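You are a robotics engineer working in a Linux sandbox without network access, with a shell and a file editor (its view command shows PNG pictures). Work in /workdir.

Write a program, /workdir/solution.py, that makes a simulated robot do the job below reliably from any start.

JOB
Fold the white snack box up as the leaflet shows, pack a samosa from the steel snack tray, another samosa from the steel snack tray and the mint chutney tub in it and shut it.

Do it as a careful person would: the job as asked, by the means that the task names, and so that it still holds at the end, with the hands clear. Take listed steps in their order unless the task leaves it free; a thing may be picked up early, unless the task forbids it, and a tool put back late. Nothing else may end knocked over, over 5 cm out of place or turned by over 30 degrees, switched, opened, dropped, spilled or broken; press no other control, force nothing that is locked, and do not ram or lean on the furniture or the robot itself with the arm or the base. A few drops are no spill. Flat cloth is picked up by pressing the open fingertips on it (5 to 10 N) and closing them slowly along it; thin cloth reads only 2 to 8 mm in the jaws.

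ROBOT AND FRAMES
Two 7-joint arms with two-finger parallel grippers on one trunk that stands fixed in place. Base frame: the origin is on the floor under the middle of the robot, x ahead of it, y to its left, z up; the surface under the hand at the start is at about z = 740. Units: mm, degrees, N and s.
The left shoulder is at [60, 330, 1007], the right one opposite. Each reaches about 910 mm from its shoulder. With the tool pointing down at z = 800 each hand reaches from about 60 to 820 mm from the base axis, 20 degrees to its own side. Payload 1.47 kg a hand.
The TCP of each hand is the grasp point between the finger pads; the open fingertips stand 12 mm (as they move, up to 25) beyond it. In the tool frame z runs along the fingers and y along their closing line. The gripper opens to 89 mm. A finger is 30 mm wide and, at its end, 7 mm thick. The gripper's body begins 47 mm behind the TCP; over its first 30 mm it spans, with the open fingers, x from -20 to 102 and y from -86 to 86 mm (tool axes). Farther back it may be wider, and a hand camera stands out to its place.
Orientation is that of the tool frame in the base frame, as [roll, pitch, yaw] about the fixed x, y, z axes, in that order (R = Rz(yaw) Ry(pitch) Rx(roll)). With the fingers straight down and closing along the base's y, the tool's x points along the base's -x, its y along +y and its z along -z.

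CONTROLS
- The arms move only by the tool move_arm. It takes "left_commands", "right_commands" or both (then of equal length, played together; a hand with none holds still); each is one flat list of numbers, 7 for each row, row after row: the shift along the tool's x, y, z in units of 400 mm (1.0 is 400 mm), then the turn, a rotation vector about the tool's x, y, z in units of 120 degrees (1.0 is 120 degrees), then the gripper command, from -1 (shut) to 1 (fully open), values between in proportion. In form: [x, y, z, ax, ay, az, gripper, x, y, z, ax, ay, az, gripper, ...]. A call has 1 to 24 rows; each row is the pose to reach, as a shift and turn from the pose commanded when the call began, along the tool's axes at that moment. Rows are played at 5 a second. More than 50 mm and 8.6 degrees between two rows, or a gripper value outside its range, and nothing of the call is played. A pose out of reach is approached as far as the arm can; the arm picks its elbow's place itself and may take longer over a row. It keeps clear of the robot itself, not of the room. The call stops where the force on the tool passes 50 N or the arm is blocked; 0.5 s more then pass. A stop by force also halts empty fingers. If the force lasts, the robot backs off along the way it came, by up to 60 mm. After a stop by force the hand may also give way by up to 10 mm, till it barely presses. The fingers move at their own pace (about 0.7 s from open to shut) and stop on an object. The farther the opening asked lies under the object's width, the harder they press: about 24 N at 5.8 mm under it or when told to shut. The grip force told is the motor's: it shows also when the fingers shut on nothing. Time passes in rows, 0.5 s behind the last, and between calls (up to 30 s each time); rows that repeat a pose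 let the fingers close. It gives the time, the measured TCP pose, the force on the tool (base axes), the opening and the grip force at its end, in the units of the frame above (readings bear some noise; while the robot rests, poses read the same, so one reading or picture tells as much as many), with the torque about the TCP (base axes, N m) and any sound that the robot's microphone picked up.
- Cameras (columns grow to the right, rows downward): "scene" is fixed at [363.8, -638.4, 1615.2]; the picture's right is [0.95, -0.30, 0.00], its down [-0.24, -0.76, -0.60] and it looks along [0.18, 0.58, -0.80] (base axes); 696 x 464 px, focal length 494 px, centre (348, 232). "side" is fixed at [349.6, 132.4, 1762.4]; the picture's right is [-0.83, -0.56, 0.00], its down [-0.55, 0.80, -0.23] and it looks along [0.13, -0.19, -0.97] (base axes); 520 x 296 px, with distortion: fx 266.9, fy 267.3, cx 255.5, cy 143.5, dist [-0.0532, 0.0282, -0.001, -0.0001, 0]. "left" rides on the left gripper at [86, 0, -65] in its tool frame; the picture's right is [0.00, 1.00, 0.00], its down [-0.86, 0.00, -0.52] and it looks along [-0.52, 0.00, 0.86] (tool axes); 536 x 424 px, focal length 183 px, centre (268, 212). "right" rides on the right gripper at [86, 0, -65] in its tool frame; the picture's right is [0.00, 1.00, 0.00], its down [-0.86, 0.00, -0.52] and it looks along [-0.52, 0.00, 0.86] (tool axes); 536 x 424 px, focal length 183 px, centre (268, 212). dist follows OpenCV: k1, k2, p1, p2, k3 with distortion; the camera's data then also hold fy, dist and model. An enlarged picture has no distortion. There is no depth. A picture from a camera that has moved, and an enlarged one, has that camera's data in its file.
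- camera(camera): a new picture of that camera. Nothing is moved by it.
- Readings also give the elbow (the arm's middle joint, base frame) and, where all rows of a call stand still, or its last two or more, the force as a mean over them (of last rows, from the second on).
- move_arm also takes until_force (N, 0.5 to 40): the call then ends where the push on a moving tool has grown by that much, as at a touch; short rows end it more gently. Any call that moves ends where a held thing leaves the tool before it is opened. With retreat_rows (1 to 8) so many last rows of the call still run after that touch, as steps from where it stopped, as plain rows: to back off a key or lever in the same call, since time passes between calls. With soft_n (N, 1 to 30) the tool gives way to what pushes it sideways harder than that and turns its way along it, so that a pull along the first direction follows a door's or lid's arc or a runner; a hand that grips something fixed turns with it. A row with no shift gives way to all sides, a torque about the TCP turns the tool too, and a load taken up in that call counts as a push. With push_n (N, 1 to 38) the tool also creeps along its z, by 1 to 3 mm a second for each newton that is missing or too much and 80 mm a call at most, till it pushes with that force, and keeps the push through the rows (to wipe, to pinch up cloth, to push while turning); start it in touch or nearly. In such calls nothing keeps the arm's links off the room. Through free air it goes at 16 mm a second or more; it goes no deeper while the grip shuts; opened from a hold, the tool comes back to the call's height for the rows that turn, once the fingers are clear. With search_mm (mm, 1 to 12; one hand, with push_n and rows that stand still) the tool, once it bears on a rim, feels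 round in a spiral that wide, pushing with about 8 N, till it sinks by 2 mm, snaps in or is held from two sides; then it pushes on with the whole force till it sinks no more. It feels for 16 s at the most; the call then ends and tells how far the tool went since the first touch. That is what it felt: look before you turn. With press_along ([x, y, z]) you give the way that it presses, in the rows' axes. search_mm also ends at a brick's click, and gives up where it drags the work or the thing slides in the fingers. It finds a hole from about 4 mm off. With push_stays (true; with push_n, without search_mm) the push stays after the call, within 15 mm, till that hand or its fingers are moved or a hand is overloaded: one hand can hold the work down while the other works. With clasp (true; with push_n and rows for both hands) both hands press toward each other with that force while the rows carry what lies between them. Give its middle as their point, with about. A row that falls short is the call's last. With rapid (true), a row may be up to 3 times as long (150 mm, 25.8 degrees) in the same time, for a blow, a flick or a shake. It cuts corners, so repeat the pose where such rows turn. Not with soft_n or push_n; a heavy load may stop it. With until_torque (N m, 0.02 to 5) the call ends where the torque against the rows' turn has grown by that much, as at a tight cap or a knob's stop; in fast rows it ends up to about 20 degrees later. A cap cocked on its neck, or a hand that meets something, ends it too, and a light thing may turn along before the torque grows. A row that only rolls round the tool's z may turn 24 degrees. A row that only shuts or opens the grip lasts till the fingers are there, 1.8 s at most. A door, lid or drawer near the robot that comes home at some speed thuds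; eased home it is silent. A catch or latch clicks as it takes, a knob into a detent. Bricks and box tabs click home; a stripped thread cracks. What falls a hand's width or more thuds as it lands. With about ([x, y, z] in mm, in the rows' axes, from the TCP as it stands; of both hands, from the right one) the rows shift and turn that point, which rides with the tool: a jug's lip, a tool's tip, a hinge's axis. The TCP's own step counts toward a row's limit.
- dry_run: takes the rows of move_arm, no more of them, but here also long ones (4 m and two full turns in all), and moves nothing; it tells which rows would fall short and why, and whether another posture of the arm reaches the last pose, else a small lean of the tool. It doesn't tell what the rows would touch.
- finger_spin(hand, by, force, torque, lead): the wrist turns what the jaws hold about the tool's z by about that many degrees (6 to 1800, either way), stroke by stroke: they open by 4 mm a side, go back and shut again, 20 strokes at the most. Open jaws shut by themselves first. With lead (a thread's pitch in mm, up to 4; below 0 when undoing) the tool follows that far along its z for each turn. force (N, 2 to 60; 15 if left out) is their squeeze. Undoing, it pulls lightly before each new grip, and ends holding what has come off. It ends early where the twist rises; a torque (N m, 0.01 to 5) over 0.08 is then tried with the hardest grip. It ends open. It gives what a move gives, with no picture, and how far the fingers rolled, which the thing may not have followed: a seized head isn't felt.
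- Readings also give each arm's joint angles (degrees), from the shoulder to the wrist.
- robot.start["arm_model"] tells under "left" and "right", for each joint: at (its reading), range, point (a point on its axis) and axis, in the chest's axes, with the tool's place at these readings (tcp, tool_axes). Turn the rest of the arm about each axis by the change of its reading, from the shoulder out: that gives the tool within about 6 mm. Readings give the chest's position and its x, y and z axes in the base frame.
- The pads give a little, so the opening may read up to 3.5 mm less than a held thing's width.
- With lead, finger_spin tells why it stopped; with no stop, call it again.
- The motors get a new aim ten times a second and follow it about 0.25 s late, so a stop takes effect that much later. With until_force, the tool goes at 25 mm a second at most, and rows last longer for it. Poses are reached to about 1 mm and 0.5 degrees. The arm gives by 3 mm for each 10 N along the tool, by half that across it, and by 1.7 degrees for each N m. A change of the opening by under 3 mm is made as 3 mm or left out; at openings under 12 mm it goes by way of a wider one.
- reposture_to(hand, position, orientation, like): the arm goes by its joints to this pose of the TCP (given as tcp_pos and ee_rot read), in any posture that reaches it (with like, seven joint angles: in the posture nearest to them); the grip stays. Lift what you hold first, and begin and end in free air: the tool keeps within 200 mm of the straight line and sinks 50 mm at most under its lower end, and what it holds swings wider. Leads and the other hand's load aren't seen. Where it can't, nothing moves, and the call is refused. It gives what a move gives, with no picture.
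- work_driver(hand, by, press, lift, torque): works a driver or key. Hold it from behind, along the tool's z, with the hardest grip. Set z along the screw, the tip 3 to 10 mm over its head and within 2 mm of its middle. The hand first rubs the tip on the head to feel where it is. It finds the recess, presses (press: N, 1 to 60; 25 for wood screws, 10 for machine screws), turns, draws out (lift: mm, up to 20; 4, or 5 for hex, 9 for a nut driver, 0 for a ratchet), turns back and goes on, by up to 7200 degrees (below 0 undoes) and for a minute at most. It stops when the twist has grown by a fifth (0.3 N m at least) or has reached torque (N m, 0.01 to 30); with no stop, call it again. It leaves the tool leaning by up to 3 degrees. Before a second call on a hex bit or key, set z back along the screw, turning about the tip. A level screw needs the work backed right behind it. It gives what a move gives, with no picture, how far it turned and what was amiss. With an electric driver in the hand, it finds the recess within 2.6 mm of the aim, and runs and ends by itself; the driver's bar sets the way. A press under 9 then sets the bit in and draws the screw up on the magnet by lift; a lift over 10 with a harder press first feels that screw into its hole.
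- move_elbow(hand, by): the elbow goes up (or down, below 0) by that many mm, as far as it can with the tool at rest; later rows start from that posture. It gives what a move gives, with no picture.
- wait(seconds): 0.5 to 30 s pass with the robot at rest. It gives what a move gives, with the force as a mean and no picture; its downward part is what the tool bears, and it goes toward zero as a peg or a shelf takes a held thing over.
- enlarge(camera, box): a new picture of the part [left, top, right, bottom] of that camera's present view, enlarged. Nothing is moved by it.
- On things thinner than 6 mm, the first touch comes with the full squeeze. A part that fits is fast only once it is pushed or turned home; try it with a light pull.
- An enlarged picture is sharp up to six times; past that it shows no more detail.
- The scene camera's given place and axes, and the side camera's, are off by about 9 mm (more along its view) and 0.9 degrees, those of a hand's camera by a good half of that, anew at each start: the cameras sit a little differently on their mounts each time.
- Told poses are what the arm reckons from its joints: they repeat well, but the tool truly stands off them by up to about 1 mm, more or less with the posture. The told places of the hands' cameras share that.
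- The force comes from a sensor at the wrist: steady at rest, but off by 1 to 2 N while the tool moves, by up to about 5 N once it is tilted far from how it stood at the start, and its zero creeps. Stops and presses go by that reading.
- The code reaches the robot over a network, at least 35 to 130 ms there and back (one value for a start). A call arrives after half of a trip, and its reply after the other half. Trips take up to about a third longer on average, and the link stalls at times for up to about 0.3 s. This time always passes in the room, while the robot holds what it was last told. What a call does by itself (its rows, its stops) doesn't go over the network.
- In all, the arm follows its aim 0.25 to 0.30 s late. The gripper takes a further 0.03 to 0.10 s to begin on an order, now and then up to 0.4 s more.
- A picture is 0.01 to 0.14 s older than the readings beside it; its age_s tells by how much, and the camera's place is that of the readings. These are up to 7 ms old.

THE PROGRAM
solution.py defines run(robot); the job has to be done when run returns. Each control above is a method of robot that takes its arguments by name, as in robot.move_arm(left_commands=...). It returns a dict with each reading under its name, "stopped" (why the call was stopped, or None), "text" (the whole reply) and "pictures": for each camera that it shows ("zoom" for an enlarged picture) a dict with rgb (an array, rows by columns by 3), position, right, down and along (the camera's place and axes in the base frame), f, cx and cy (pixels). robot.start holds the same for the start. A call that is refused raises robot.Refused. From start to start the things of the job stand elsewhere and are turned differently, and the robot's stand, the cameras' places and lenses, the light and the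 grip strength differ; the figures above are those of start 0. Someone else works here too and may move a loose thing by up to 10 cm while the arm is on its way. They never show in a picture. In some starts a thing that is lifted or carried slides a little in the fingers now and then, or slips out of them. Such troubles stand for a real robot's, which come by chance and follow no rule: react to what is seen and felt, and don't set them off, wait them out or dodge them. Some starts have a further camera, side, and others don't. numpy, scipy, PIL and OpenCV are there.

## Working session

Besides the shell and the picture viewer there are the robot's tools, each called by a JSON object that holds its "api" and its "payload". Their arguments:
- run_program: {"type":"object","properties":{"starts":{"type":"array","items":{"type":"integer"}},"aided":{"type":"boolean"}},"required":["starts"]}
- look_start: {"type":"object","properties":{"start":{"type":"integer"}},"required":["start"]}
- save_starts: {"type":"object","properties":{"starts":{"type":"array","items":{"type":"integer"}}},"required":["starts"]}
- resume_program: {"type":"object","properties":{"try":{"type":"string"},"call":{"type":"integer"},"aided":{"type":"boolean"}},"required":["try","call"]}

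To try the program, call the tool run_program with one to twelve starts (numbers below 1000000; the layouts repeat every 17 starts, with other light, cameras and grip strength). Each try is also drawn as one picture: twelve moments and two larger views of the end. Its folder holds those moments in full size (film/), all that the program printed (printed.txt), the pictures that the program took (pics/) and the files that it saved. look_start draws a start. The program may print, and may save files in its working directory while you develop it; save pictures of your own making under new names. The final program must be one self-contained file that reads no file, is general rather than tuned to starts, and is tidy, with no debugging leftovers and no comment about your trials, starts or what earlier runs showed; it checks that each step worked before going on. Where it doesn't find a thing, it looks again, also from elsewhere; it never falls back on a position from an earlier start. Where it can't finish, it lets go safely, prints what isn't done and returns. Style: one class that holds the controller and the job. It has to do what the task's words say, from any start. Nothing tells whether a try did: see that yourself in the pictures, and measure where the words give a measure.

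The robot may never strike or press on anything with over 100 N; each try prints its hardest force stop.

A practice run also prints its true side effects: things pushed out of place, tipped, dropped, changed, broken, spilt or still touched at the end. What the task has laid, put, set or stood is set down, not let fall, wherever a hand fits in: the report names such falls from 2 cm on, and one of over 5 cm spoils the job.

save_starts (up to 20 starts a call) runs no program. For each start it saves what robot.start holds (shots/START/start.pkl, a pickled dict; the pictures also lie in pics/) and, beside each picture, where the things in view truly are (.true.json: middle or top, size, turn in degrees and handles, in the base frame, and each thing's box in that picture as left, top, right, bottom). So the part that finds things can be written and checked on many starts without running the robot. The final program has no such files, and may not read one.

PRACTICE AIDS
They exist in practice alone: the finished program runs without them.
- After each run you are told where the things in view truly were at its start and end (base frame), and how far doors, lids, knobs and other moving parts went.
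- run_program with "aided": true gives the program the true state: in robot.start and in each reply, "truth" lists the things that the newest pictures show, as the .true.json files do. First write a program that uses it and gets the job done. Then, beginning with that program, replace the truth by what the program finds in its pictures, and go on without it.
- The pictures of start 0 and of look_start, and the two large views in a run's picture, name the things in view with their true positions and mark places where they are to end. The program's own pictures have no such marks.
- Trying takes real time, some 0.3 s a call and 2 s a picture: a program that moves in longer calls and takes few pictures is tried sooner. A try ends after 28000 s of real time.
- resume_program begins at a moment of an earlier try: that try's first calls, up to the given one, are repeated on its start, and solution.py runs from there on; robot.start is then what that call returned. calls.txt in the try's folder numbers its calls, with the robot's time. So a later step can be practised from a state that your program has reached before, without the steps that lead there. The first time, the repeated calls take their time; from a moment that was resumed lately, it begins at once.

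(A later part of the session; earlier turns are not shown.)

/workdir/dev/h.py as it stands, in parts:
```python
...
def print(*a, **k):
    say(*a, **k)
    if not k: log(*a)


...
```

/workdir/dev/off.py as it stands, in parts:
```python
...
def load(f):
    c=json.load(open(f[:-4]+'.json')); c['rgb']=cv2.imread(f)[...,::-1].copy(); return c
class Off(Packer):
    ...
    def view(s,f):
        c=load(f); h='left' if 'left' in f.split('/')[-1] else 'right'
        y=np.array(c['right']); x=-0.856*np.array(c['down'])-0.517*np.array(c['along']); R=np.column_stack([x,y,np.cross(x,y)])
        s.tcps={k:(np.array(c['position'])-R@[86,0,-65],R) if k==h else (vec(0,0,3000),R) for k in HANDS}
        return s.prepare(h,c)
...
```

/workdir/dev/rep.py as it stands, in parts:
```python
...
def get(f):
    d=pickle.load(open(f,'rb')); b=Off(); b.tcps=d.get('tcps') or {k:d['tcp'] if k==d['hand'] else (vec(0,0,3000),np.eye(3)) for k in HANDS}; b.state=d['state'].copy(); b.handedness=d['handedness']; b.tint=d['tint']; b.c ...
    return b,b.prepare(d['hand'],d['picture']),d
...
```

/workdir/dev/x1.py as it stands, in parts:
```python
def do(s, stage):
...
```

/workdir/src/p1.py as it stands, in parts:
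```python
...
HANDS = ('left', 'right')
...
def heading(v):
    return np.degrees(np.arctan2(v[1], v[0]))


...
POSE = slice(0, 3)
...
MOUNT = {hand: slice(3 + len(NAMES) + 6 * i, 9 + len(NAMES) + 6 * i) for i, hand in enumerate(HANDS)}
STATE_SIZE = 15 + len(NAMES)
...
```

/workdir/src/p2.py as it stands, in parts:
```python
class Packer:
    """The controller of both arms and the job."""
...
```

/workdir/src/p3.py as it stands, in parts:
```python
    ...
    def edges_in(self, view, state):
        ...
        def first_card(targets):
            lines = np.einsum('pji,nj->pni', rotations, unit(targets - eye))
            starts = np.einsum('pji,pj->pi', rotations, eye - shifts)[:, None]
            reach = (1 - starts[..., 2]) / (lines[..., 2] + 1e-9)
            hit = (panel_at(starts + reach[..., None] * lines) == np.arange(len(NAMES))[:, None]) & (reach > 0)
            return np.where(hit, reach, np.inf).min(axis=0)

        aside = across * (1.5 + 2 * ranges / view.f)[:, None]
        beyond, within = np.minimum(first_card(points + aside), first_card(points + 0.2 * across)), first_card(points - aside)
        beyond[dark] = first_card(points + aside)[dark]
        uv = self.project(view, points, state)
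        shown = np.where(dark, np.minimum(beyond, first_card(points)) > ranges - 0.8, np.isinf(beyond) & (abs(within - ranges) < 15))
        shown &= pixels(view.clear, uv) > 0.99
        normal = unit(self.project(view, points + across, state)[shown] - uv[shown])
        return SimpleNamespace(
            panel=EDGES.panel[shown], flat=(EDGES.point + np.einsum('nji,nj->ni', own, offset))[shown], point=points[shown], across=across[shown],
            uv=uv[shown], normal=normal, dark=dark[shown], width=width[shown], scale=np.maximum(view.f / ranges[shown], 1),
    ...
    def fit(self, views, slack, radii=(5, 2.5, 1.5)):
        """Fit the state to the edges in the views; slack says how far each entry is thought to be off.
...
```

```bash
cd /workdir/dev; cat > t7.py <<'E'
from rep import *
for r in sys.argv[1:]:
  r='/workdir/runs/'+r
  fs=sorted(glob.glob(r+'/v*.pkl')); ck=pickle.load(open(r+'/ck_sides.pkl','rb')); print(r,ck['state'][-12:].round(1))
  for k,f in enumerate(fs[:14]):
    b,v,d=get(f); tr=d['truth'].copy(); tr[-12:]=ck['state'][-12:]; b.state=tr.copy()
    sl=np.zeros(STATE_SIZE); sl[POSE]=10,10,3
    sh,_=b.fit([v],sl,(8,5,2.5,1.5)); e=(b.state-tr)[POSE]
    b.state=tr.copy(); sl[POSE]=0; sl[MOUNT[v.hand]]=10,10,10,2,2,2; sh2,do=b.fit([v],sl,(8,5,2.5,1.5))
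    print(f[-8:-4],v.hand,d['tcp'][0].round(),round(heading(d['tcp'][1][:,0])),d['picture'].get('age_s'),'%.2f'%sh,e.round(1),'%.2f'%sh2,b.state[MOUNT[v.hand]].round(1),do[MOUNT[v.hand]].round(1))
E
python3 t7.py 070_start16 070_start10; head -14 ../runs/070_start16/trace.txt | cut -c1-260
```

```text
/workdir/runs/070_start16 [-4.3 -6.6  6.4 -0.1  0.2  0.5  2.2 -2.9  8.  -0.   0.2 -0.1]
0007 left [ 400.  200. 1060.] 0 0.055 1.00 [-0.6 -1.1  0.2] 1.00 [ 0.4 -6.3  7.6  0.2 -0.   0.7] [2.7 1.9 1.4 0.2 0.2 0.1]
0008 right [ 400. -250. 1060.] 0 0.042 0.99 [-0.4 -0.4  0.4] 0.99 [ 0.8 -3.3  8.4 -0.1  0.3  0.3] [1.6 2.  0.3 0.2 0.2 0.1]
0010 left [489. -48. 929.] -41 0.039 0.88 [1.9 2.4 0.2] 1.00 [ 2.4 -4.4  7.1  0.4 -0.6  0.7] [0.9 1.5 0.4 0.3 0.1 0.1]
0011 right [ 445. -345.  929.] -2 0.05 1.00 [-0.5 -1.2  0.3] 0.99 [ 0.8 -0.8  8.2  0.3  0.1  0.2] [0.6 1.2 0.2 0.2 0.1 0.1]
0013 left [489. -48. 929.] 48 0.038 0.98 [-0.1  1.6  0.4] 1.00 [-0.6 -6.   8.2 -0.2 -0.1  0.8] [1.  1.  0.3 0.1 0.1 0.1]
0014 right [ 445. -345.  930.] 88 0.049 1.00 [-0.6 -1.6  0.4] 1.00 [ 2.3 -4.2  7.  -0.  -0.   0.2] [1.9 0.9 0.3 0.1 0.3 0.1]
0016 left [488. -48. 929.] -131 0.051 1.00 [-0.7  0.2  0.1] 1.00 [-7.  -4.4  7.2  0.3  0.4  0.7] [1.1 1.2 0.4 0.2 0.2 0.1]
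0017 right [ 445. -345.  930.] -92 0.018 1.00 [-0.4 -0.9  0.4] 1.00 [ 4.4 -0.9  8.4  0.1 -0.1  0.1] [0.9 0.5 0.1 0.1 0.1 0.1]
0021 left [488. -72. 889.] 81 0.042 0.99 [-1.   4.7  0.4] 1.00 [-0.3 -4.6  8.8 -0.1 -0.2  0.7] [0.7 1.  0.3 0.1 0.1 0.1]
0032 left [435. -71. 890.] 89 0.036 1.00 [-1.2  5.  -0.5] 1.00 [-3.9 -4.5  8.9 -0.2  0.3  0. ] [0.7 1.1 0.3 0.1 0.1 0.1]
0037 right [ 433. -274.  890.] -92 0.05 0.99 [-0.8 -0.6  0.4] 0.99 [ 3.7 -1.2  8.6  0.1 -0.2  0.2] [1.1 0.5 0.2 0.1 0.2 0.1]
0055 right [ 434. -277.  892.] -92 0.021 0.94 [-0.7 -0.3  0.2] 0.91 [ 1.5 -1.9  8.2  0.   0.2  0.1] [0.9 0.5 0.2 0.1 0.2 0.1]
0057 right [ 439. -278.  891.] -92 0.047 0.95 [-0.7 -0.2  0.2] 0.95 [ 0.7 -2.1  8.1  0.   0.4  0.2] [0.8 0.5 0.2 0.1 0.2 0.1]
0075 right [ 435. -278.  889.] -92 0.044 0.92 [-0.6 -0.8 -0.5] 0.93 [-0.9 -1.   8.8  0.2  0.6 -0.5] [0.8 0.5 0.2 0.1 0.2 0.1]
/workdir/runs/070_start10 [ 4.  -4.8 11.8 -0.2  0.3  0.6  2.9  6.3  1.8 -0.   0.7 -0.2]
0007 left [ 400.  200. 1060.] 0 0.036 1.00 [ 0.3  1.  -0.4] 1.00 [ 2.6 -2.4 13.4 -0.   0.6  0.3] [1.1 1.4 1.  0.1 0.1 0.1]
0008 right [ 400. -250. 1060.] 0 0.034 0.99 [ 0.5  0.4 -0.4] 0.99 [ 3.4  3.5  2.1 -0.2  0.7 -0.7] [1.5 1.6 0.7 0.2 0.2 0.1]
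0010 left [518.  59. 929.] -31 0.052 1.00 [ 0.8  1.4 -0.2] 0.99 [ 6.3 -3.8 12.  -0.1  0.3  0.3] [0.8 0.9 0.3 0.2 0.1 0.1]
0011 right [ 373. -204.  929.] 22 0.03 1.00 [ 0.   0.7 -0.4] 1.00 [ 2.5  6.4  0.9  0.   1.1 -0.4] [1.9 1.6 0.4 0.3 0.3 0.1]
0013 left [518.  60. 930.] 59 0.023 0.99 [-0.1  1.  -0.4] 0.99 [ 3.1 -2.7 12.3 -0.   0.5  0.2] [0.9 1.4 0.4 0.1 0.1 0.1]
0014 right [ 373. -204.  929.] 112 0.044 0.99 [-0.1  0.7 -0.3] 1.00 [ 5.4  7.8  1.9  0.   0.5 -0.5] [1.3 1.3 0.3 0.2 0.2 0.1]
0016 left [518.  59. 930.] -121 0.045 1.00 [ 0.5  2.3 -0.3] 1.00 [ 4.  -5.3 10.6  0.1  0.4  0.2] [2.5 1.1 0.5 0.2 0.4 0.1]
0017 right [ 374. -205.  929.] -68 0.023 0.98 [ 0.3  0.8 -0.4] 0.99 [ 1.1  5.7  1.   0.   1.  -0.4] [0.6 0.9 0.2 0.1 0.1 0.1]
0021 left [499.  34. 890.] 62 0.034 1.00 [ 0.9  2.3 -0.4] 0.99 [ 2.8 -1.3 12.9  0.1  0.6  0.2] [0.8 0.5 0.2 0.1 0.1 0.1]
0032 left [482.  35. 890.] 82 0.034 0.98 [-0.2 -0.3  0.4] 0.97 [ 5.4 -2.9 12.2 -0.   0.1  0.8] [0.7 1.2 0.3 0.1 0.1 0.1]
0043 left [458.  36. 890.] 87 0.045 1.00 [ 0.7 -0.2  0.4] 1.00 [ 4.6 -3.6 12.  -0.1  0.1  1. ] [0.7 1.  0.3 0.1 0.1 0.1]
0048 right [ 435. -165.  891.] -96 0.054 0.98 [0.8 0.6 0.5] 0.99 [4.3 7.4 1.8 0.2 0.6 0.3] [1.1 0.5 0.2 0.1 0.2 0.1]
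0061 right [ 440. -165.  890.] -95 0.04 0.97 [0.4 1.  0.6] 0.97 [4.5 7.3 1.8 0.2 0.5 0.3] [1.1 0.5 0.3 0.1 0.2 0.1]
0063 right [ 446. -166.  891.] -95 0.044 0.95 [0.1 0.9 0.6] 0.98 [4.1 7.6 1.8 0.3 0.5 0.3] [1.  0.5 0.3 0.1 0.2 0.1]
1 1s survey>overview>rise move_arm | l [432.1 165.1 270.8] F[-0.1 -0.1  0.1] w88.8/0 j[ -14. -153.] ||  @473,-171,171
2 2s survey>overview move_arm | l [399.9 164.8 317.8] F[-0.2  0.2  0.1] w88.8/0 j[ -12. -150.] ||  @473,-171,171
3 6s survey>overview>reposture reposture_to | l [405.9 199.9 309.4] F[-0.6 -0.5  0. ] w88.8/0 j[-0. 37.] ||  @473,-171,171
4 7s survey>overview>rise move_arm | r [ 432.9 -163.4  268.5] F[-0.6 -0.  -0.6] w88.8/0 j[ -50. -140.] ||  @473,-171,171
5 8s survey>overview move_arm | r [ 399.6 -163.8  317.8] F[-0.7 -0.2 -0.2] w88.8/0 j[ -42. -136.] ||  @473,-171,171
6 12s survey>overview>reposture reposture_to | r [ 406.1 -250.1  309.9] F[-0.2  0.2 -0.4] w88.8/0 j[ 0. 23.] ||  @473,-171,171
7 0s survey>overview>photograph camera
8 0s survey>overview>photograph camera
9 16s survey move_arm | l [  -0.3 -120.   177.2] F[-0.2 -0.   0.3] w88.8/0 j[2. 1.] | r [ -0.6 179.9 177. ] F[ 0.5 -0.1  0. ] w88.8/0 j[-18.   4.] ||  @473,-171,171
10 0s survey>photograph camera
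11 0s survey>photograph camera
12 20s survey move_arm | l [  -0.3 -120.4  177.3] F[ 0.  -0.2  0.3] w88.8/0 j[-9. 88.] | r [ -0.7 179.8 177.4] F[ 0.7  0.2 -0.4] w88.8/0 j[-30. -83.] ||  @473,-171,171
13 0s survey>photograph camera
14 0s survey>photograph camera
```

```bash
cd /workdir/dev; cat > /tmp/t.py <<'E'
import pickle,glob
for r in sorted(glob.glob('/workdir/runs/070_*')):
    for f in sorted(glob.glob(r+'/v*.pkl'))[:2]:
        d=pickle.load(open(f,'rb')); print(r[-7:],d['hand'],d['picture']['rgb'].shape,{k:v for k,v in d['picture'].items() if k not in('rgb','position','right','down','along')})
E
python3 /tmp/t.py; grep -l '"dist"' ../shots/*/pics/*left.json ../shots/*/pics/*right.json 2>/dev/null | head; python3 rep.py true 2 070_start16:10 070_start16:21
```

```text
_start0 left (424, 536, 3) {'f': 183.4, 'cx': 268.0, 'cy': 212.0, 'age_s': 0.101}
_start0 right (424, 536, 3) {'f': 183.4, 'cx': 268.0, 'cy': 212.0, 'age_s': 0.112}
start10 left (424, 536, 3) {'f': 183.4, 'cx': 268.0, 'cy': 212.0, 'age_s': 0.036}
start10 right (424, 536, 3) {'f': 183.4, 'cx': 268.0, 'cy': 212.0, 'age_s': 0.034}
start11 left (424, 536, 3) {'f': 183.4, 'cx': 268.0, 'cy': 212.0, 'age_s': 0.038}
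start11 right (424, 536, 3) {'f': 183.4, 'cx': 268.0, 'cy': 212.0, 'age_s': 0.039}
start12 left (424, 536, 3) {'f': 183.4, 'cx': 268.0, 'cy': 212.0, 'age_s': 0.068}
start12 right (424, 536, 3) {'f': 183.4, 'cx': 268.0, 'cy': 212.0, 'age_s': 0.082}
start13 left (424, 536, 3) {'f': 183.4, 'cx': 268.0, 'cy': 212.0, 'age_s': 0.107}
start13 right (424, 536, 3) {'f': 183.4, 'cx': 268.0, 'cy': 212.0, 'age_s': 0.083}
start14 left (424, 536, 3) {'f': 183.4, 'cx': 268.0, 'cy': 212.0, 'age_s': 0.053}
start14 right (424, 536, 3) {'f': 183.4, 'cx': 268.0, 'cy': 212.0, 'age_s': 0.052}
start15 left (424, 536, 3) {'f': 183.4, 'cx': 268.0, 'cy': 212.0, 'age_s': 0.039}
start15 right (424, 536, 3) {'f': 183.4, 'cx': 268.0, 'cy': 212.0, 'age_s': 0.044}
start16 left (424, 536, 3) {'f': 183.4, 'cx': 268.0, 'cy': 212.0, 'age_s': 0.055}
start16 right (424, 536, 3) {'f': 183.4, 'cx': 268.0, 'cy': 212.0, 'age_s': 0.042}
_start2 left (424, 536, 3) {'f': 183.4, 'cx': 268.0, 'cy': 212.0, 'age_s': 0.032}
_start2 right (424, 536, 3) {'f': 183.4, 'cx': 268.0, 'cy': 212.0, 'age_s': 0.045}
_start6 left (424, 536, 3) {'f': 183.4, 'cx': 268.0, 'cy': 212.0, 'age_s': 0.025}
_start6 right (424, 536, 3) {'f': 183.4, 'cx': 268.0, 'cy': 212.0, 'age_s': 0.026}
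_start7 left (424, 536, 3) {'f': 183.4, 'cx': 268.0, 'cy': 212.0, 'age_s': 0.125}
_start7 right (424, 536, 3) {'f': 183.4, 'cx': 268.0, 'cy': 212.0, 'age_s': 0.103}
_start9 left (424, 536, 3) {'f': 183.4, 'cx': 268.0, 'cy': 212.0, 'age_s': 0.049}
_start9 right (424, 536, 3) {'f': 183.4, 'cx': 268.0, 'cy': 212.0, 'age_s': 0.034}
070_start16:10 0.7049180327868853
070_start16:21 0.9733333333333334
```

View /workdir/v/a.png

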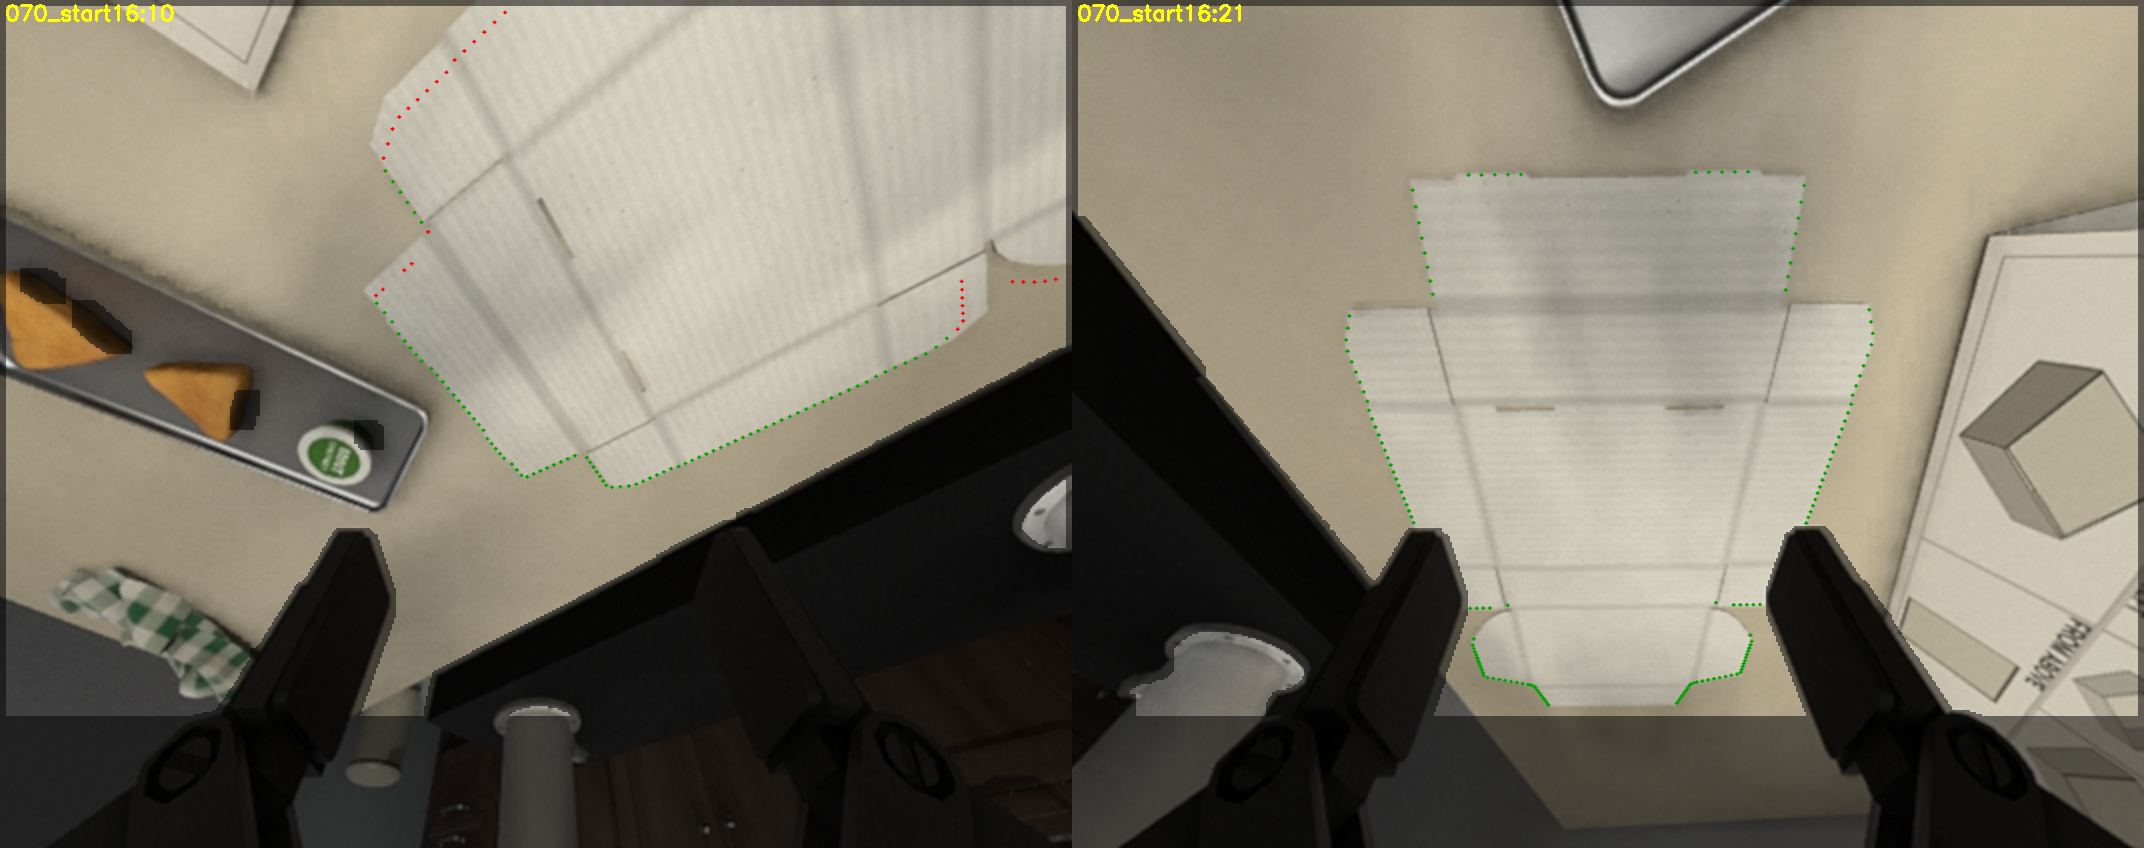

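```bash
cd /workdir/dev; sed -i "s/first_card(points + 0.2 \* across)/first_card(points + 0.8 * across)/" ../src/p3.py; cat > t6.py <<'E'
import os
os.environ['OMP_NUM_THREADS']=os.environ['OPENBLAS_NUM_THREADS']='1'
from rep import *
from multiprocessing import Pool
def one(r):
    fs=sorted(glob.glob(r+'/v*.pkl'))
    ck=pickle.load(open(r+'/ck_sides.pkl','rb')); 
    G=[get(f) for f in fs[:8]]; V=[g[1] for g in G]; b=G[-1][0]; tr=G[-1][2]['truth']
    b.state=ck['state'].copy(); b.state[3:]=0; b.state[POSE]+=3,-3,1
    sl=np.zeros(STATE_SIZE); sl[POSE]=20,20,5; sl[MOUNT['left']]=sl[MOUNT['right']]=5,5,8,.6,.6,.6
    sh,do=b.fit(V,sl,eval(sys.argv[1])); M=b.state[-12:].copy()
    s=f"{r[-7:]} {sh:.2f} {(b.state-tr)[POSE].round(1)} {M.round(1)} {min(b.fit([v],sl*1e-3,(1.5,))[0] for v in V):.2f}"
    E={h:[] for h in HANDS}
    for f in fs[8:28]:
        b,v,d=get(f); tr=d['truth'].copy(); tr[-12:]=M; b.state=tr.copy(); sl=np.zeros(STATE_SIZE); sl[POSE]=6,6,2; b.fit([v],sl); E[v.hand].append((b.state-tr)[POSE])
    return s+' '+' '.join(str(np.median(E[h],axis=0).round(1)) for h in HANDS)
with Pool(2) as p: print(*p.map(one,sorted(glob.glob('/workdir/runs/070_*'))),sep='\n')
E
python3 t6.py "(12,8,5,2.5,1.5)"; python3 t6.py "(16,12,12,8,5,2.5,1.5)"
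```

```text
_start0 0.98 [-0.3  0.  -0.4] [-0.6  0.3 -7.6 -0.2 -0.3 -0.3  6.  -0.7  9.8  0.3 -0.3  1.2] 0.96 [-0.3  0.2 -0.4] [-0.9 -0.2 -0.3]
start10 0.99 [ 0.2  1.1 -0.3] [ 4.1 -3.8 12.1 -0.1  0.3  0.5  2.8  6.2  1.7 -0.1  0.7 -0.2] 0.94 [ 0.9  1.8 -0.1] [ 0.4 -0.1  0.6]
start11 0.99 [ 0.1 -0.1 -0.4] [ 0.4  0.9  3.  -0.1  0.1  0.4  2.1 -2.1 19.8  0.4  0.  -0. ] 0.99 [-0.4  0.6 -0.1] [-0.1 -0.6 -0. ]
start12 0.99 [0.9 0.3 0.2] [-5.  -0.9 -1.1 -0.   0.1 -0.2  0.3  1.7 -2.9  0.1  0.6 -0. ] 0.95 [-0.   1.1  0.2] [ 0.5 -0.2  0.3]
start13 0.99 [-0.5  0.7 -0.5] [-2.3  1.7 -2.4  0.5  0.1 -0.1 -2.3 -2.9 11.6 -0.1 -0.4  0.4] 0.96 [-0.4  0.7 -0.1] [-0.6  0.6 -0. ]
start14 0.99 [ 0.3  0.9 -0.2] [ 6.8  0.3 -3.5  0.3 -0.4 -0.3 -2.2  1.6 -6.6  0.  -0.1 -0.2] 0.99 [-0.3  1.2 -0. ] [ 0.4  0.4 -0.1]
start15 1.00 [-0.7  0.5  0.4] [-0.1  3.5 -1.3  0.3 -0.1  0.3 -3.5  4.4 -4.5  0.4  0.4  0.1] 0.99 [-0.3  0.7  0. ] [-0.   0.1  0.1]
start16 0.90 [-0.4 -0.6  0.4] [-3.1 -5.   7.7 -0.   0.2  0.4  2.1 -3.3  7.9 -0.1  0.2 -0.1] 0.62 [0.1 2.6 0.2] [-0.5 -1.2  0.1]
_start2 0.94 [-0.6 -0.4 -0.1] [-1.5  1.1 -7.9  0.2 -0.2  0.1 -1.7  1.1 -5.1  0.2  0.3  0.3] 0.86 [0.1 1.  0.1] [ 0.1 -0.6 -0.2]
_start6 0.95 [-0.1 -1.  -0.2] [ 2.9  0.3 -1.  -0.2 -0.5 -0.7  1.2  0.2  2.2 -0.3  0.2 -0.5] 0.75 [-0.6  1.6  0.1] [-0.  -1.1  0.1]
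_start7 0.99 [-0.2  0.4 -0.5] [-1.4 -4.9 -0.5 -0.2 -0.5 -0.3  4.6  6.5 13.8  0.3 -0.2  0.2] 0.94 [-0.3  0.2 -0.1] [-0.5  0.1  0.1]
_start9 0.94 [ 0.3  0.4 -0.2] [-0.2  0.   6.6 -0.5 -0.2  0.1 -0.2 -3.   1.  -0.3 -0.7 -0.4] 0.86 [-0.2 -0.7 -0.3] [ 0.7  0.2 -0.3]
_start0 0.98 [-0.3  0.  -0.4] [-0.6  0.4 -7.6 -0.2 -0.3 -0.3  5.9 -0.7  9.8  0.3 -0.3  1.2] 0.96 [-0.2  0.2 -0.4] [-0.9 -0.2 -0.3]
start10 0.99 [ 0.2  1.1 -0.3] [ 4.1 -3.8 12.1 -0.1  0.3  0.5  2.8  6.2  1.7 -0.   0.7 -0.2] 0.94 [ 0.9  1.8 -0.1] [ 0.4 -0.1  0.6]
start11 1.00 [ 0.1 -0.1 -0.4] [ 0.4  0.9  3.  -0.1  0.1  0.4  2.1 -2.1 19.8  0.3  0.  -0. ] 0.99 [-0.3  0.6 -0.1] [-0.1 -0.5 -0. ]
start12 0.99 [0.9 0.3 0.2] [-5.  -0.9 -1.1 -0.   0.1 -0.2  0.3  1.7 -2.9  0.1  0.6 -0. ] 0.95 [-0.   1.1  0.2] [ 0.5 -0.2  0.3]
start13 0.99 [-0.5  0.7 -0.5] [-2.3  1.7 -2.4  0.5  0.1 -0.1 -2.3 -2.9 11.6 -0.1 -0.4  0.4] 0.96 [-0.4  0.7 -0.1] [-0.6  0.6 -0. ]
start14 0.99 [ 0.3  0.9 -0.2] [ 6.8  0.3 -3.5  0.3 -0.4 -0.3 -2.2  1.6 -6.6  0.  -0.1 -0.2] 0.99 [-0.3  1.2 -0. ] [ 0.5  0.4 -0.1]
start15 1.00 [-0.7  0.5  0.4] [-0.2  3.5 -1.3  0.3 -0.1  0.3 -3.6  4.5 -4.5  0.4  0.4  0.1] 0.99 [-0.3  0.7  0. ] [-0.   0.1  0.1]
start16 0.90 [-0.4 -0.6  0.4] [-3.1 -5.   7.7 -0.   0.2  0.4  2.  -3.3  7.9 -0.1  0.2 -0.1] 0.62 [0.1 2.6 0.3] [-0.5 -1.2  0.1]
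_start2 0.94 [-0.6 -0.4 -0.1] [-1.5  1.1 -7.9  0.2 -0.2  0.1 -1.7  1.1 -5.2  0.2  0.3  0.3] 0.86 [0.1 1.  0.1] [ 0.1 -0.6 -0.2]
_start6 0.95 [-0.1 -1.  -0.2] [ 2.9  0.4 -1.  -0.2 -0.5 -0.8  1.2  0.2  2.2 -0.3  0.2 -0.5] 0.75 [-0.6  1.6  0.1] [-0.  -1.1  0.1]
_start7 0.99 [-0.2  0.4 -0.5] [-1.4 -4.9 -0.5 -0.2 -0.5 -0.3  4.6  6.4 13.8  0.3 -0.2  0.2] 0.94 [-0.3  0.2 -0.1] [-0.5  0.   0.1]
_start9 0.94 [ 0.3  0.4 -0.2] [-0.2  0.1  6.6 -0.5 -0.2  0.1 -0.2 -3.   1.  -0.3 -0.7 -0.4] 0.86 [-0.2 -0.7 -0.3] [ 0.7  0.1 -0.3]
```

```bash
cd /workdir/dev; cat > t8.py <<'E'
import os
os.environ['OMP_NUM_THREADS']=os.environ['OPENBLAS_NUM_THREADS']='1'
import off
from rep import *
from multiprocessing import Pool
N=STATE_SIZE; off.STATE_SIZE=N+12
def eye(self, view, state=None):
    st=(self.state if state is None else state); error=st[MOUNT[view.hand]]; o=st[N+6*(view.hand=='right'):][:6]
    return view.position + view.axes @ error[:3]+o[:3], Rotation.from_rotvec(o[3:],degrees=True).as_matrix()@view.axes @ Rotation.from_rotvec(error[3:], degrees=True).as_matrix()
Packer.eye=eye
def one(r):
    fs=sorted(glob.glob(r+'/v*.pkl'))
    ck=pickle.load(open(r+'/ck_sides.pkl','rb')); 
    G=[get(f) for f in fs[:8]]; V=[g[1] for g in G]; b=G[-1][0]; tr=G[-1][2]['truth']
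    b.state=np.r_[ck['state'],np.zeros(12)]; b.state[3:]=0; b.state[POSE]+=3,-3,1
    sl=np.zeros(N+12); sl[POSE]=20,20,5; sl[MOUNT['left']]=sl[MOUNT['right']]=5,5,8,.6,.6,.6; sl[N:]=eval(sys.argv[1])*2
    sh,do=b.fit(V,sl,(12,8,5,2.5,1.5)); M=b.state[N-12:N].copy()
    s=f"{r[-7:]} {sh:.2f} {(b.state[:3]-tr[:3]).round(1)} {b.state[N:].round(1)} {min(b.fit([v],sl*1e-3,(1.5,))[0] for v in V):.2f}"
    E={h:[] for h in HANDS}
    for f in fs[8:24]:
        b,v,d=get(f); tr=d['truth'].copy(); tr[-12:]=M; tr=np.r_[tr,np.zeros(12)]; b.state=tr.copy(); sl=np.zeros(N+12); sl[POSE]=6,6,2; b.fit([v],sl); E[v.hand].append((b.state-tr)[POSE])
    return s+' '+' '.join(str(np.median(E[h],axis=0).round(1)) for h in HANDS)
with Pool(2) as p: print(*p.map(one,[f'/workdir/runs/070_start{s}' for s in (16,6,2,9,10,13)]),sep='\n')
E
python3 t8.py "(1.5,1.5,0,0,0,0)"; python3 t8.py "(1.5,1.5,1,.2,.2,.2)"; python3 rep.py true 2 070_start6:10 070_start6:13
```

```text
start16 0.99 [-0.3 -0.5  0.5] [-0.6 -2.8  0.   0.   0.   0.   0.6  0.8  0.   0.   0.   0. ] 0.94 [0.3 2.4 0.3] [-1.  -1.3  0.2]
_start6 0.99 [-0.  -0.6 -0.4] [ 0.7 -1.2  0.   0.   0.   0.  -0.7  1.1  0.   0.   0.   0. ] 0.93 [-0.9  1.2  0.1] [ 0.3 -1.4 -0. ]
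_start2 0.94 [-0.7 -0.2 -0.1] [ 0.  -0.6  0.   0.   0.   0.  -0.   0.6  0.   0.   0.   0. ] 0.87 [0.1 1.  0.1] [-0.1 -0.9 -0.3]
_start9 0.94 [ 0.2  0.3 -0.1] [-0.1  0.3  0.   0.   0.   0.   0.1 -0.3  0.   0.   0.   0. ] 0.86 [-0.  -0.6 -0.3] [ 0.5  0.  -0.2]
start10 1.00 [ 0.4  1.1 -0.4] [-0.2 -0.9  0.   0.   0.   0.   0.2  0.9  0.   0.   0.   0. ] 0.99 [ 0.5  2.  -0.1] [ 0.4 -0.2  0.5]
start13 0.99 [-0.5  0.7 -0.5] [ 0.1  0.   0.   0.   0.   0.  -0.1 -0.1  0.   0.   0.   0. ] 0.97 [-0.3  0.7 -0.1] [-0.5  0.6 -0. ]
start16 0.99 [-0.  -0.4  0.6] [-0.9 -2.3 -0.6 -0.1 -0.1  0.1  1.   0.9 -1.5  0.  -0.   0. ] 0.94 [0.3 2.5 0.3] [-1.2 -1.5  0.3]
_start6 0.99 [-0.2 -0.5 -0.2] [-0.  -1.6 -0.8  0.1 -0.   0.2  0.   1.2 -0.6  0.   0.1 -0. ] 0.93 [-1.4  1.2  0.1] [-0.1 -1.5  0.2]
_start2 0.94 [ 0.1 -0.2 -0.1] [ 0.  -1.  -0.5  0.1 -0.1  0.  -0.   1.  -2.4 -0.1 -0.2  0. ] 0.87 [0.2 1.1 0.1] [-0.2 -1.4 -0.2]
_start9 0.94 [0.  0.6 0. ] [-0.6  0.  -0.9  0.1 -0.  -0.1  0.7 -0.   0.  -0.   0.1 -0. ] 0.86 [ 0.5 -0.7  0. ] [ 0.1  0.  -0. ]
start10 1.00 [ 0.1  0.6 -0.3] [-1.  -1.1 -1.  -0.  -0.1 -0.   1.   1.  -0.1 -0.1  0.1  0.2] 0.99 [0.8 2.  0. ] [ 0.7 -0.2  0.4]
start13 0.98 [-0.5  0.8 -0.5] [-0.1 -0.3 -0.2  0.1 -0.   0.1  0.2  0.3 -0.7 -0.1 -0.   0. ] 0.93 [-0.5  0.8  0. ] [-0.7  0.4  0. ]
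070_start6:10 0.916030534351145
070_start6:13 0.9043478260869565
```

```bash
cd /workdir/runs; for s in 16 6 10 13 9 2 14 12 15 7; do echo -n "$s: "; grep -h 'raise_front>pry>press' 070_start$s/trace.txt | head -1 | cut -c1-130; grep -B0 -A2 '== front wall' 070_start$s/log.txt | cut -c1-100 | tail -2; done; grep -h 'chest' 070_start16/calls.txt | head -2; python3 - <<'E'
import pickle
for s in (16,6,10,13,9):
    ck=pickle.load(open(f'/workdir/runs/070_start{s}/ck_sides.pkl','rb')); print(s,ck['shoulder'],ck['reading'].get('chest position'),ck['reading'].get('chest axes'))
E
```

```text
16: 127 290s fold_front>raise_front>pry>press move_arm | l [   0.1 -211.     3.2] F[ 0.6 -5.1  1.9] w16.4/0 j[-18. 130.] | r [ 2.8 54.
  #124 283s  [-0.8  3.9  0.2]
  #139 324s  [-2.2  3.2  0. ] front:43(+0) inn:42(+2)
6: 122 275s fold_front>raise_front>pry>press move_arm | l [   0.  -209.     2.8] F[ 0.2 -5.8  2.6] w16.1/0 j[-23. 125.] | r [ 0.4 57.
  #119 268s  [-1.   1.1  0.2]
  #134 309s  [-0.6  1.9  0.2] front:45(+1) inn:38(+2)
10: 128 296s fold_front>raise_front>pry>press move_arm | l [   0.2 -210.3    3.3] F[ 1.3 -5.4  1.6] w15.2/0 j[-22. 120.] | r [ 0.6 54.
  #125 289s FAILED [0. 0. 0.]
  #140 331s FAILED [0. 1. 0.] front:41(+1) top:7(-5) inn:42(+4)
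13: 131 309s fold_front>raise_front>pry>press move_arm | l [  -0.3 -210.     3.3] F[ 0.2 -5.4  2.3] w15.6/0 j[-20. 129.] | r [ 1.  55.
  #128 302s  [-0.7 -0.  -0. ]
  #143 344s  [-0.5  0.  -0. ] front:43(+1) inn:40(+3)
9: 144 334s fold_front>raise_front>pry>press move_arm | l [  -9.8 -205.1   30.9] F[ 0.5 -2.1  5. ] w16.4/0 j[-27. 133.] | r [-2.5 53.
  #128 306s  [-0.1 -1.5 -0.3]
front wall: stopped in row 9 (left hand): the force on the tool passed its limit at 50 N (the readin
2: 119 269s fold_front>raise_front>pry>press move_arm | l [   0.  -209.9    3. ] F[ 0.9 -5.   2.1] w15.7/0 j[-15. 136.] | r [ 1.9 56.
  #116 262s  [-0.  -0.2  0.2]
  #131 304s  [ 0.1 -0.   0.1] front:41(-0) inn:43(+3)
14: 132 302s fold_front>raise_front>pry>press move_arm | l [   0.1 -208.8    3.7] F[ 0.7 -4.9  1.9] w15.5/0 j[-22. 118.] | r [ 0.6 56.
  #129 296s  [-0.3  0.8  0.5]
  #144 337s  [-0.1 -0.   0.4] front:43(-1) top:7(-5) inn:40(+7)
12: 131 302s fold_front>raise_front>pry>press move_arm | l [   0.1 -209.1    4.2] F[-1.  -4.9  1.4] w15.2/0 j[-20. 123.] | r [ 0.8 55.
  #128 295s  [0.  0.7 0.3]
  #143 336s  [0.4 0.1 0.2] front:44(-0) inn:42(+2)
15: 121 279s fold_front>raise_front>pry>press move_arm | l [  -0.2 -209.9    3.4] F[ 1.9 -5.2  2.1] w16.4/0 j[-20. 121.] | r [ 0.3 54.
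  #118 273s  [-0.6 -0.2  0.1]
  #133 314s  [ 0.4 -0.1  0. ] front:43(+0) inn:42(+2)
7: 127 298s fold_front>raise_front>pry>press move_arm | l [   0.  -210.9    3.5] F[ 0.  -4.5  2.4] w15.6/0 j[-12. 141.] | r [ 2.1 55.
  #124 291s  [ 0.1 -0.6 -0.1]
  #139 332s  [-0.5 -0.5 -0.2] front:44(+0) inn:39(+3)
16 {'left': array([  60. ,  330.1, 1007. ]), 'right': array([  60. , -329.9, 1007. ])} [-0.0, 0.1, 1007.0] [[1.0, 0.0, 0.0], [0.0, 1.0, 0.0], [0.0, 0.0, 1.0]]
6 {'left': array([  59.9,  330.1, 1007. ]), 'right': array([  59.9, -329.9, 1007. ])} [-0.1, 0.1, 1007.0] [[1.0, 0.0, 0.0], [0.0, 1.0, 0.0], [0.0, 0.0, 1.0]]
10 {'left': array([  60.1,  330.1, 1006.9]), 'right': array([  60.1, -329.9, 1006.9])} [0.1, 0.1, 1006.9] [[1.0, 0.0, 0.0], [0.0, 1.0, 0.0], [0.0, 0.0, 1.0]]
13 {'left': array([  60.1,  330.1, 1007.1]), 'right': array([  60.1, -329.9, 1007.1])} [0.1, 0.1, 1007.1] [[1.0, 0.0, 0.0], [0.0, 1.0, 0.0], [0.0, 0.0, 1.0]]
9 {'left': array([  60. ,  330. , 1007.1]), 'right': array([  60. , -330. , 1007.1])} [-0.0, -0.0, 1007.1] [[1.0, 0.0, 0.0], [0.0, 1.0, 0.0], [0.0, 0.0, 1.0]]
```

```bash
cd /workdir/dev; python3 rep.py true 3 070_start12:167 070_start10:164 070_start10:396 070_start14:337 070_start15:259 070_start10:377 070_start10:308 070_start14:264 070_start14:224
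```

```text
070_start12:167 0.7769230769230769
070_start10:164 0.9242424242424242
070_start10:396 0.9344262295081968
070_start14:337 0.9392265193370166
070_start15:259 0.7913043478260869
070_start10:377 0.6808510638297872
070_start10:308 0.6419753086419753
070_start14:264 0.6022727272727273
070_start14:224 0.6754385964912281
```

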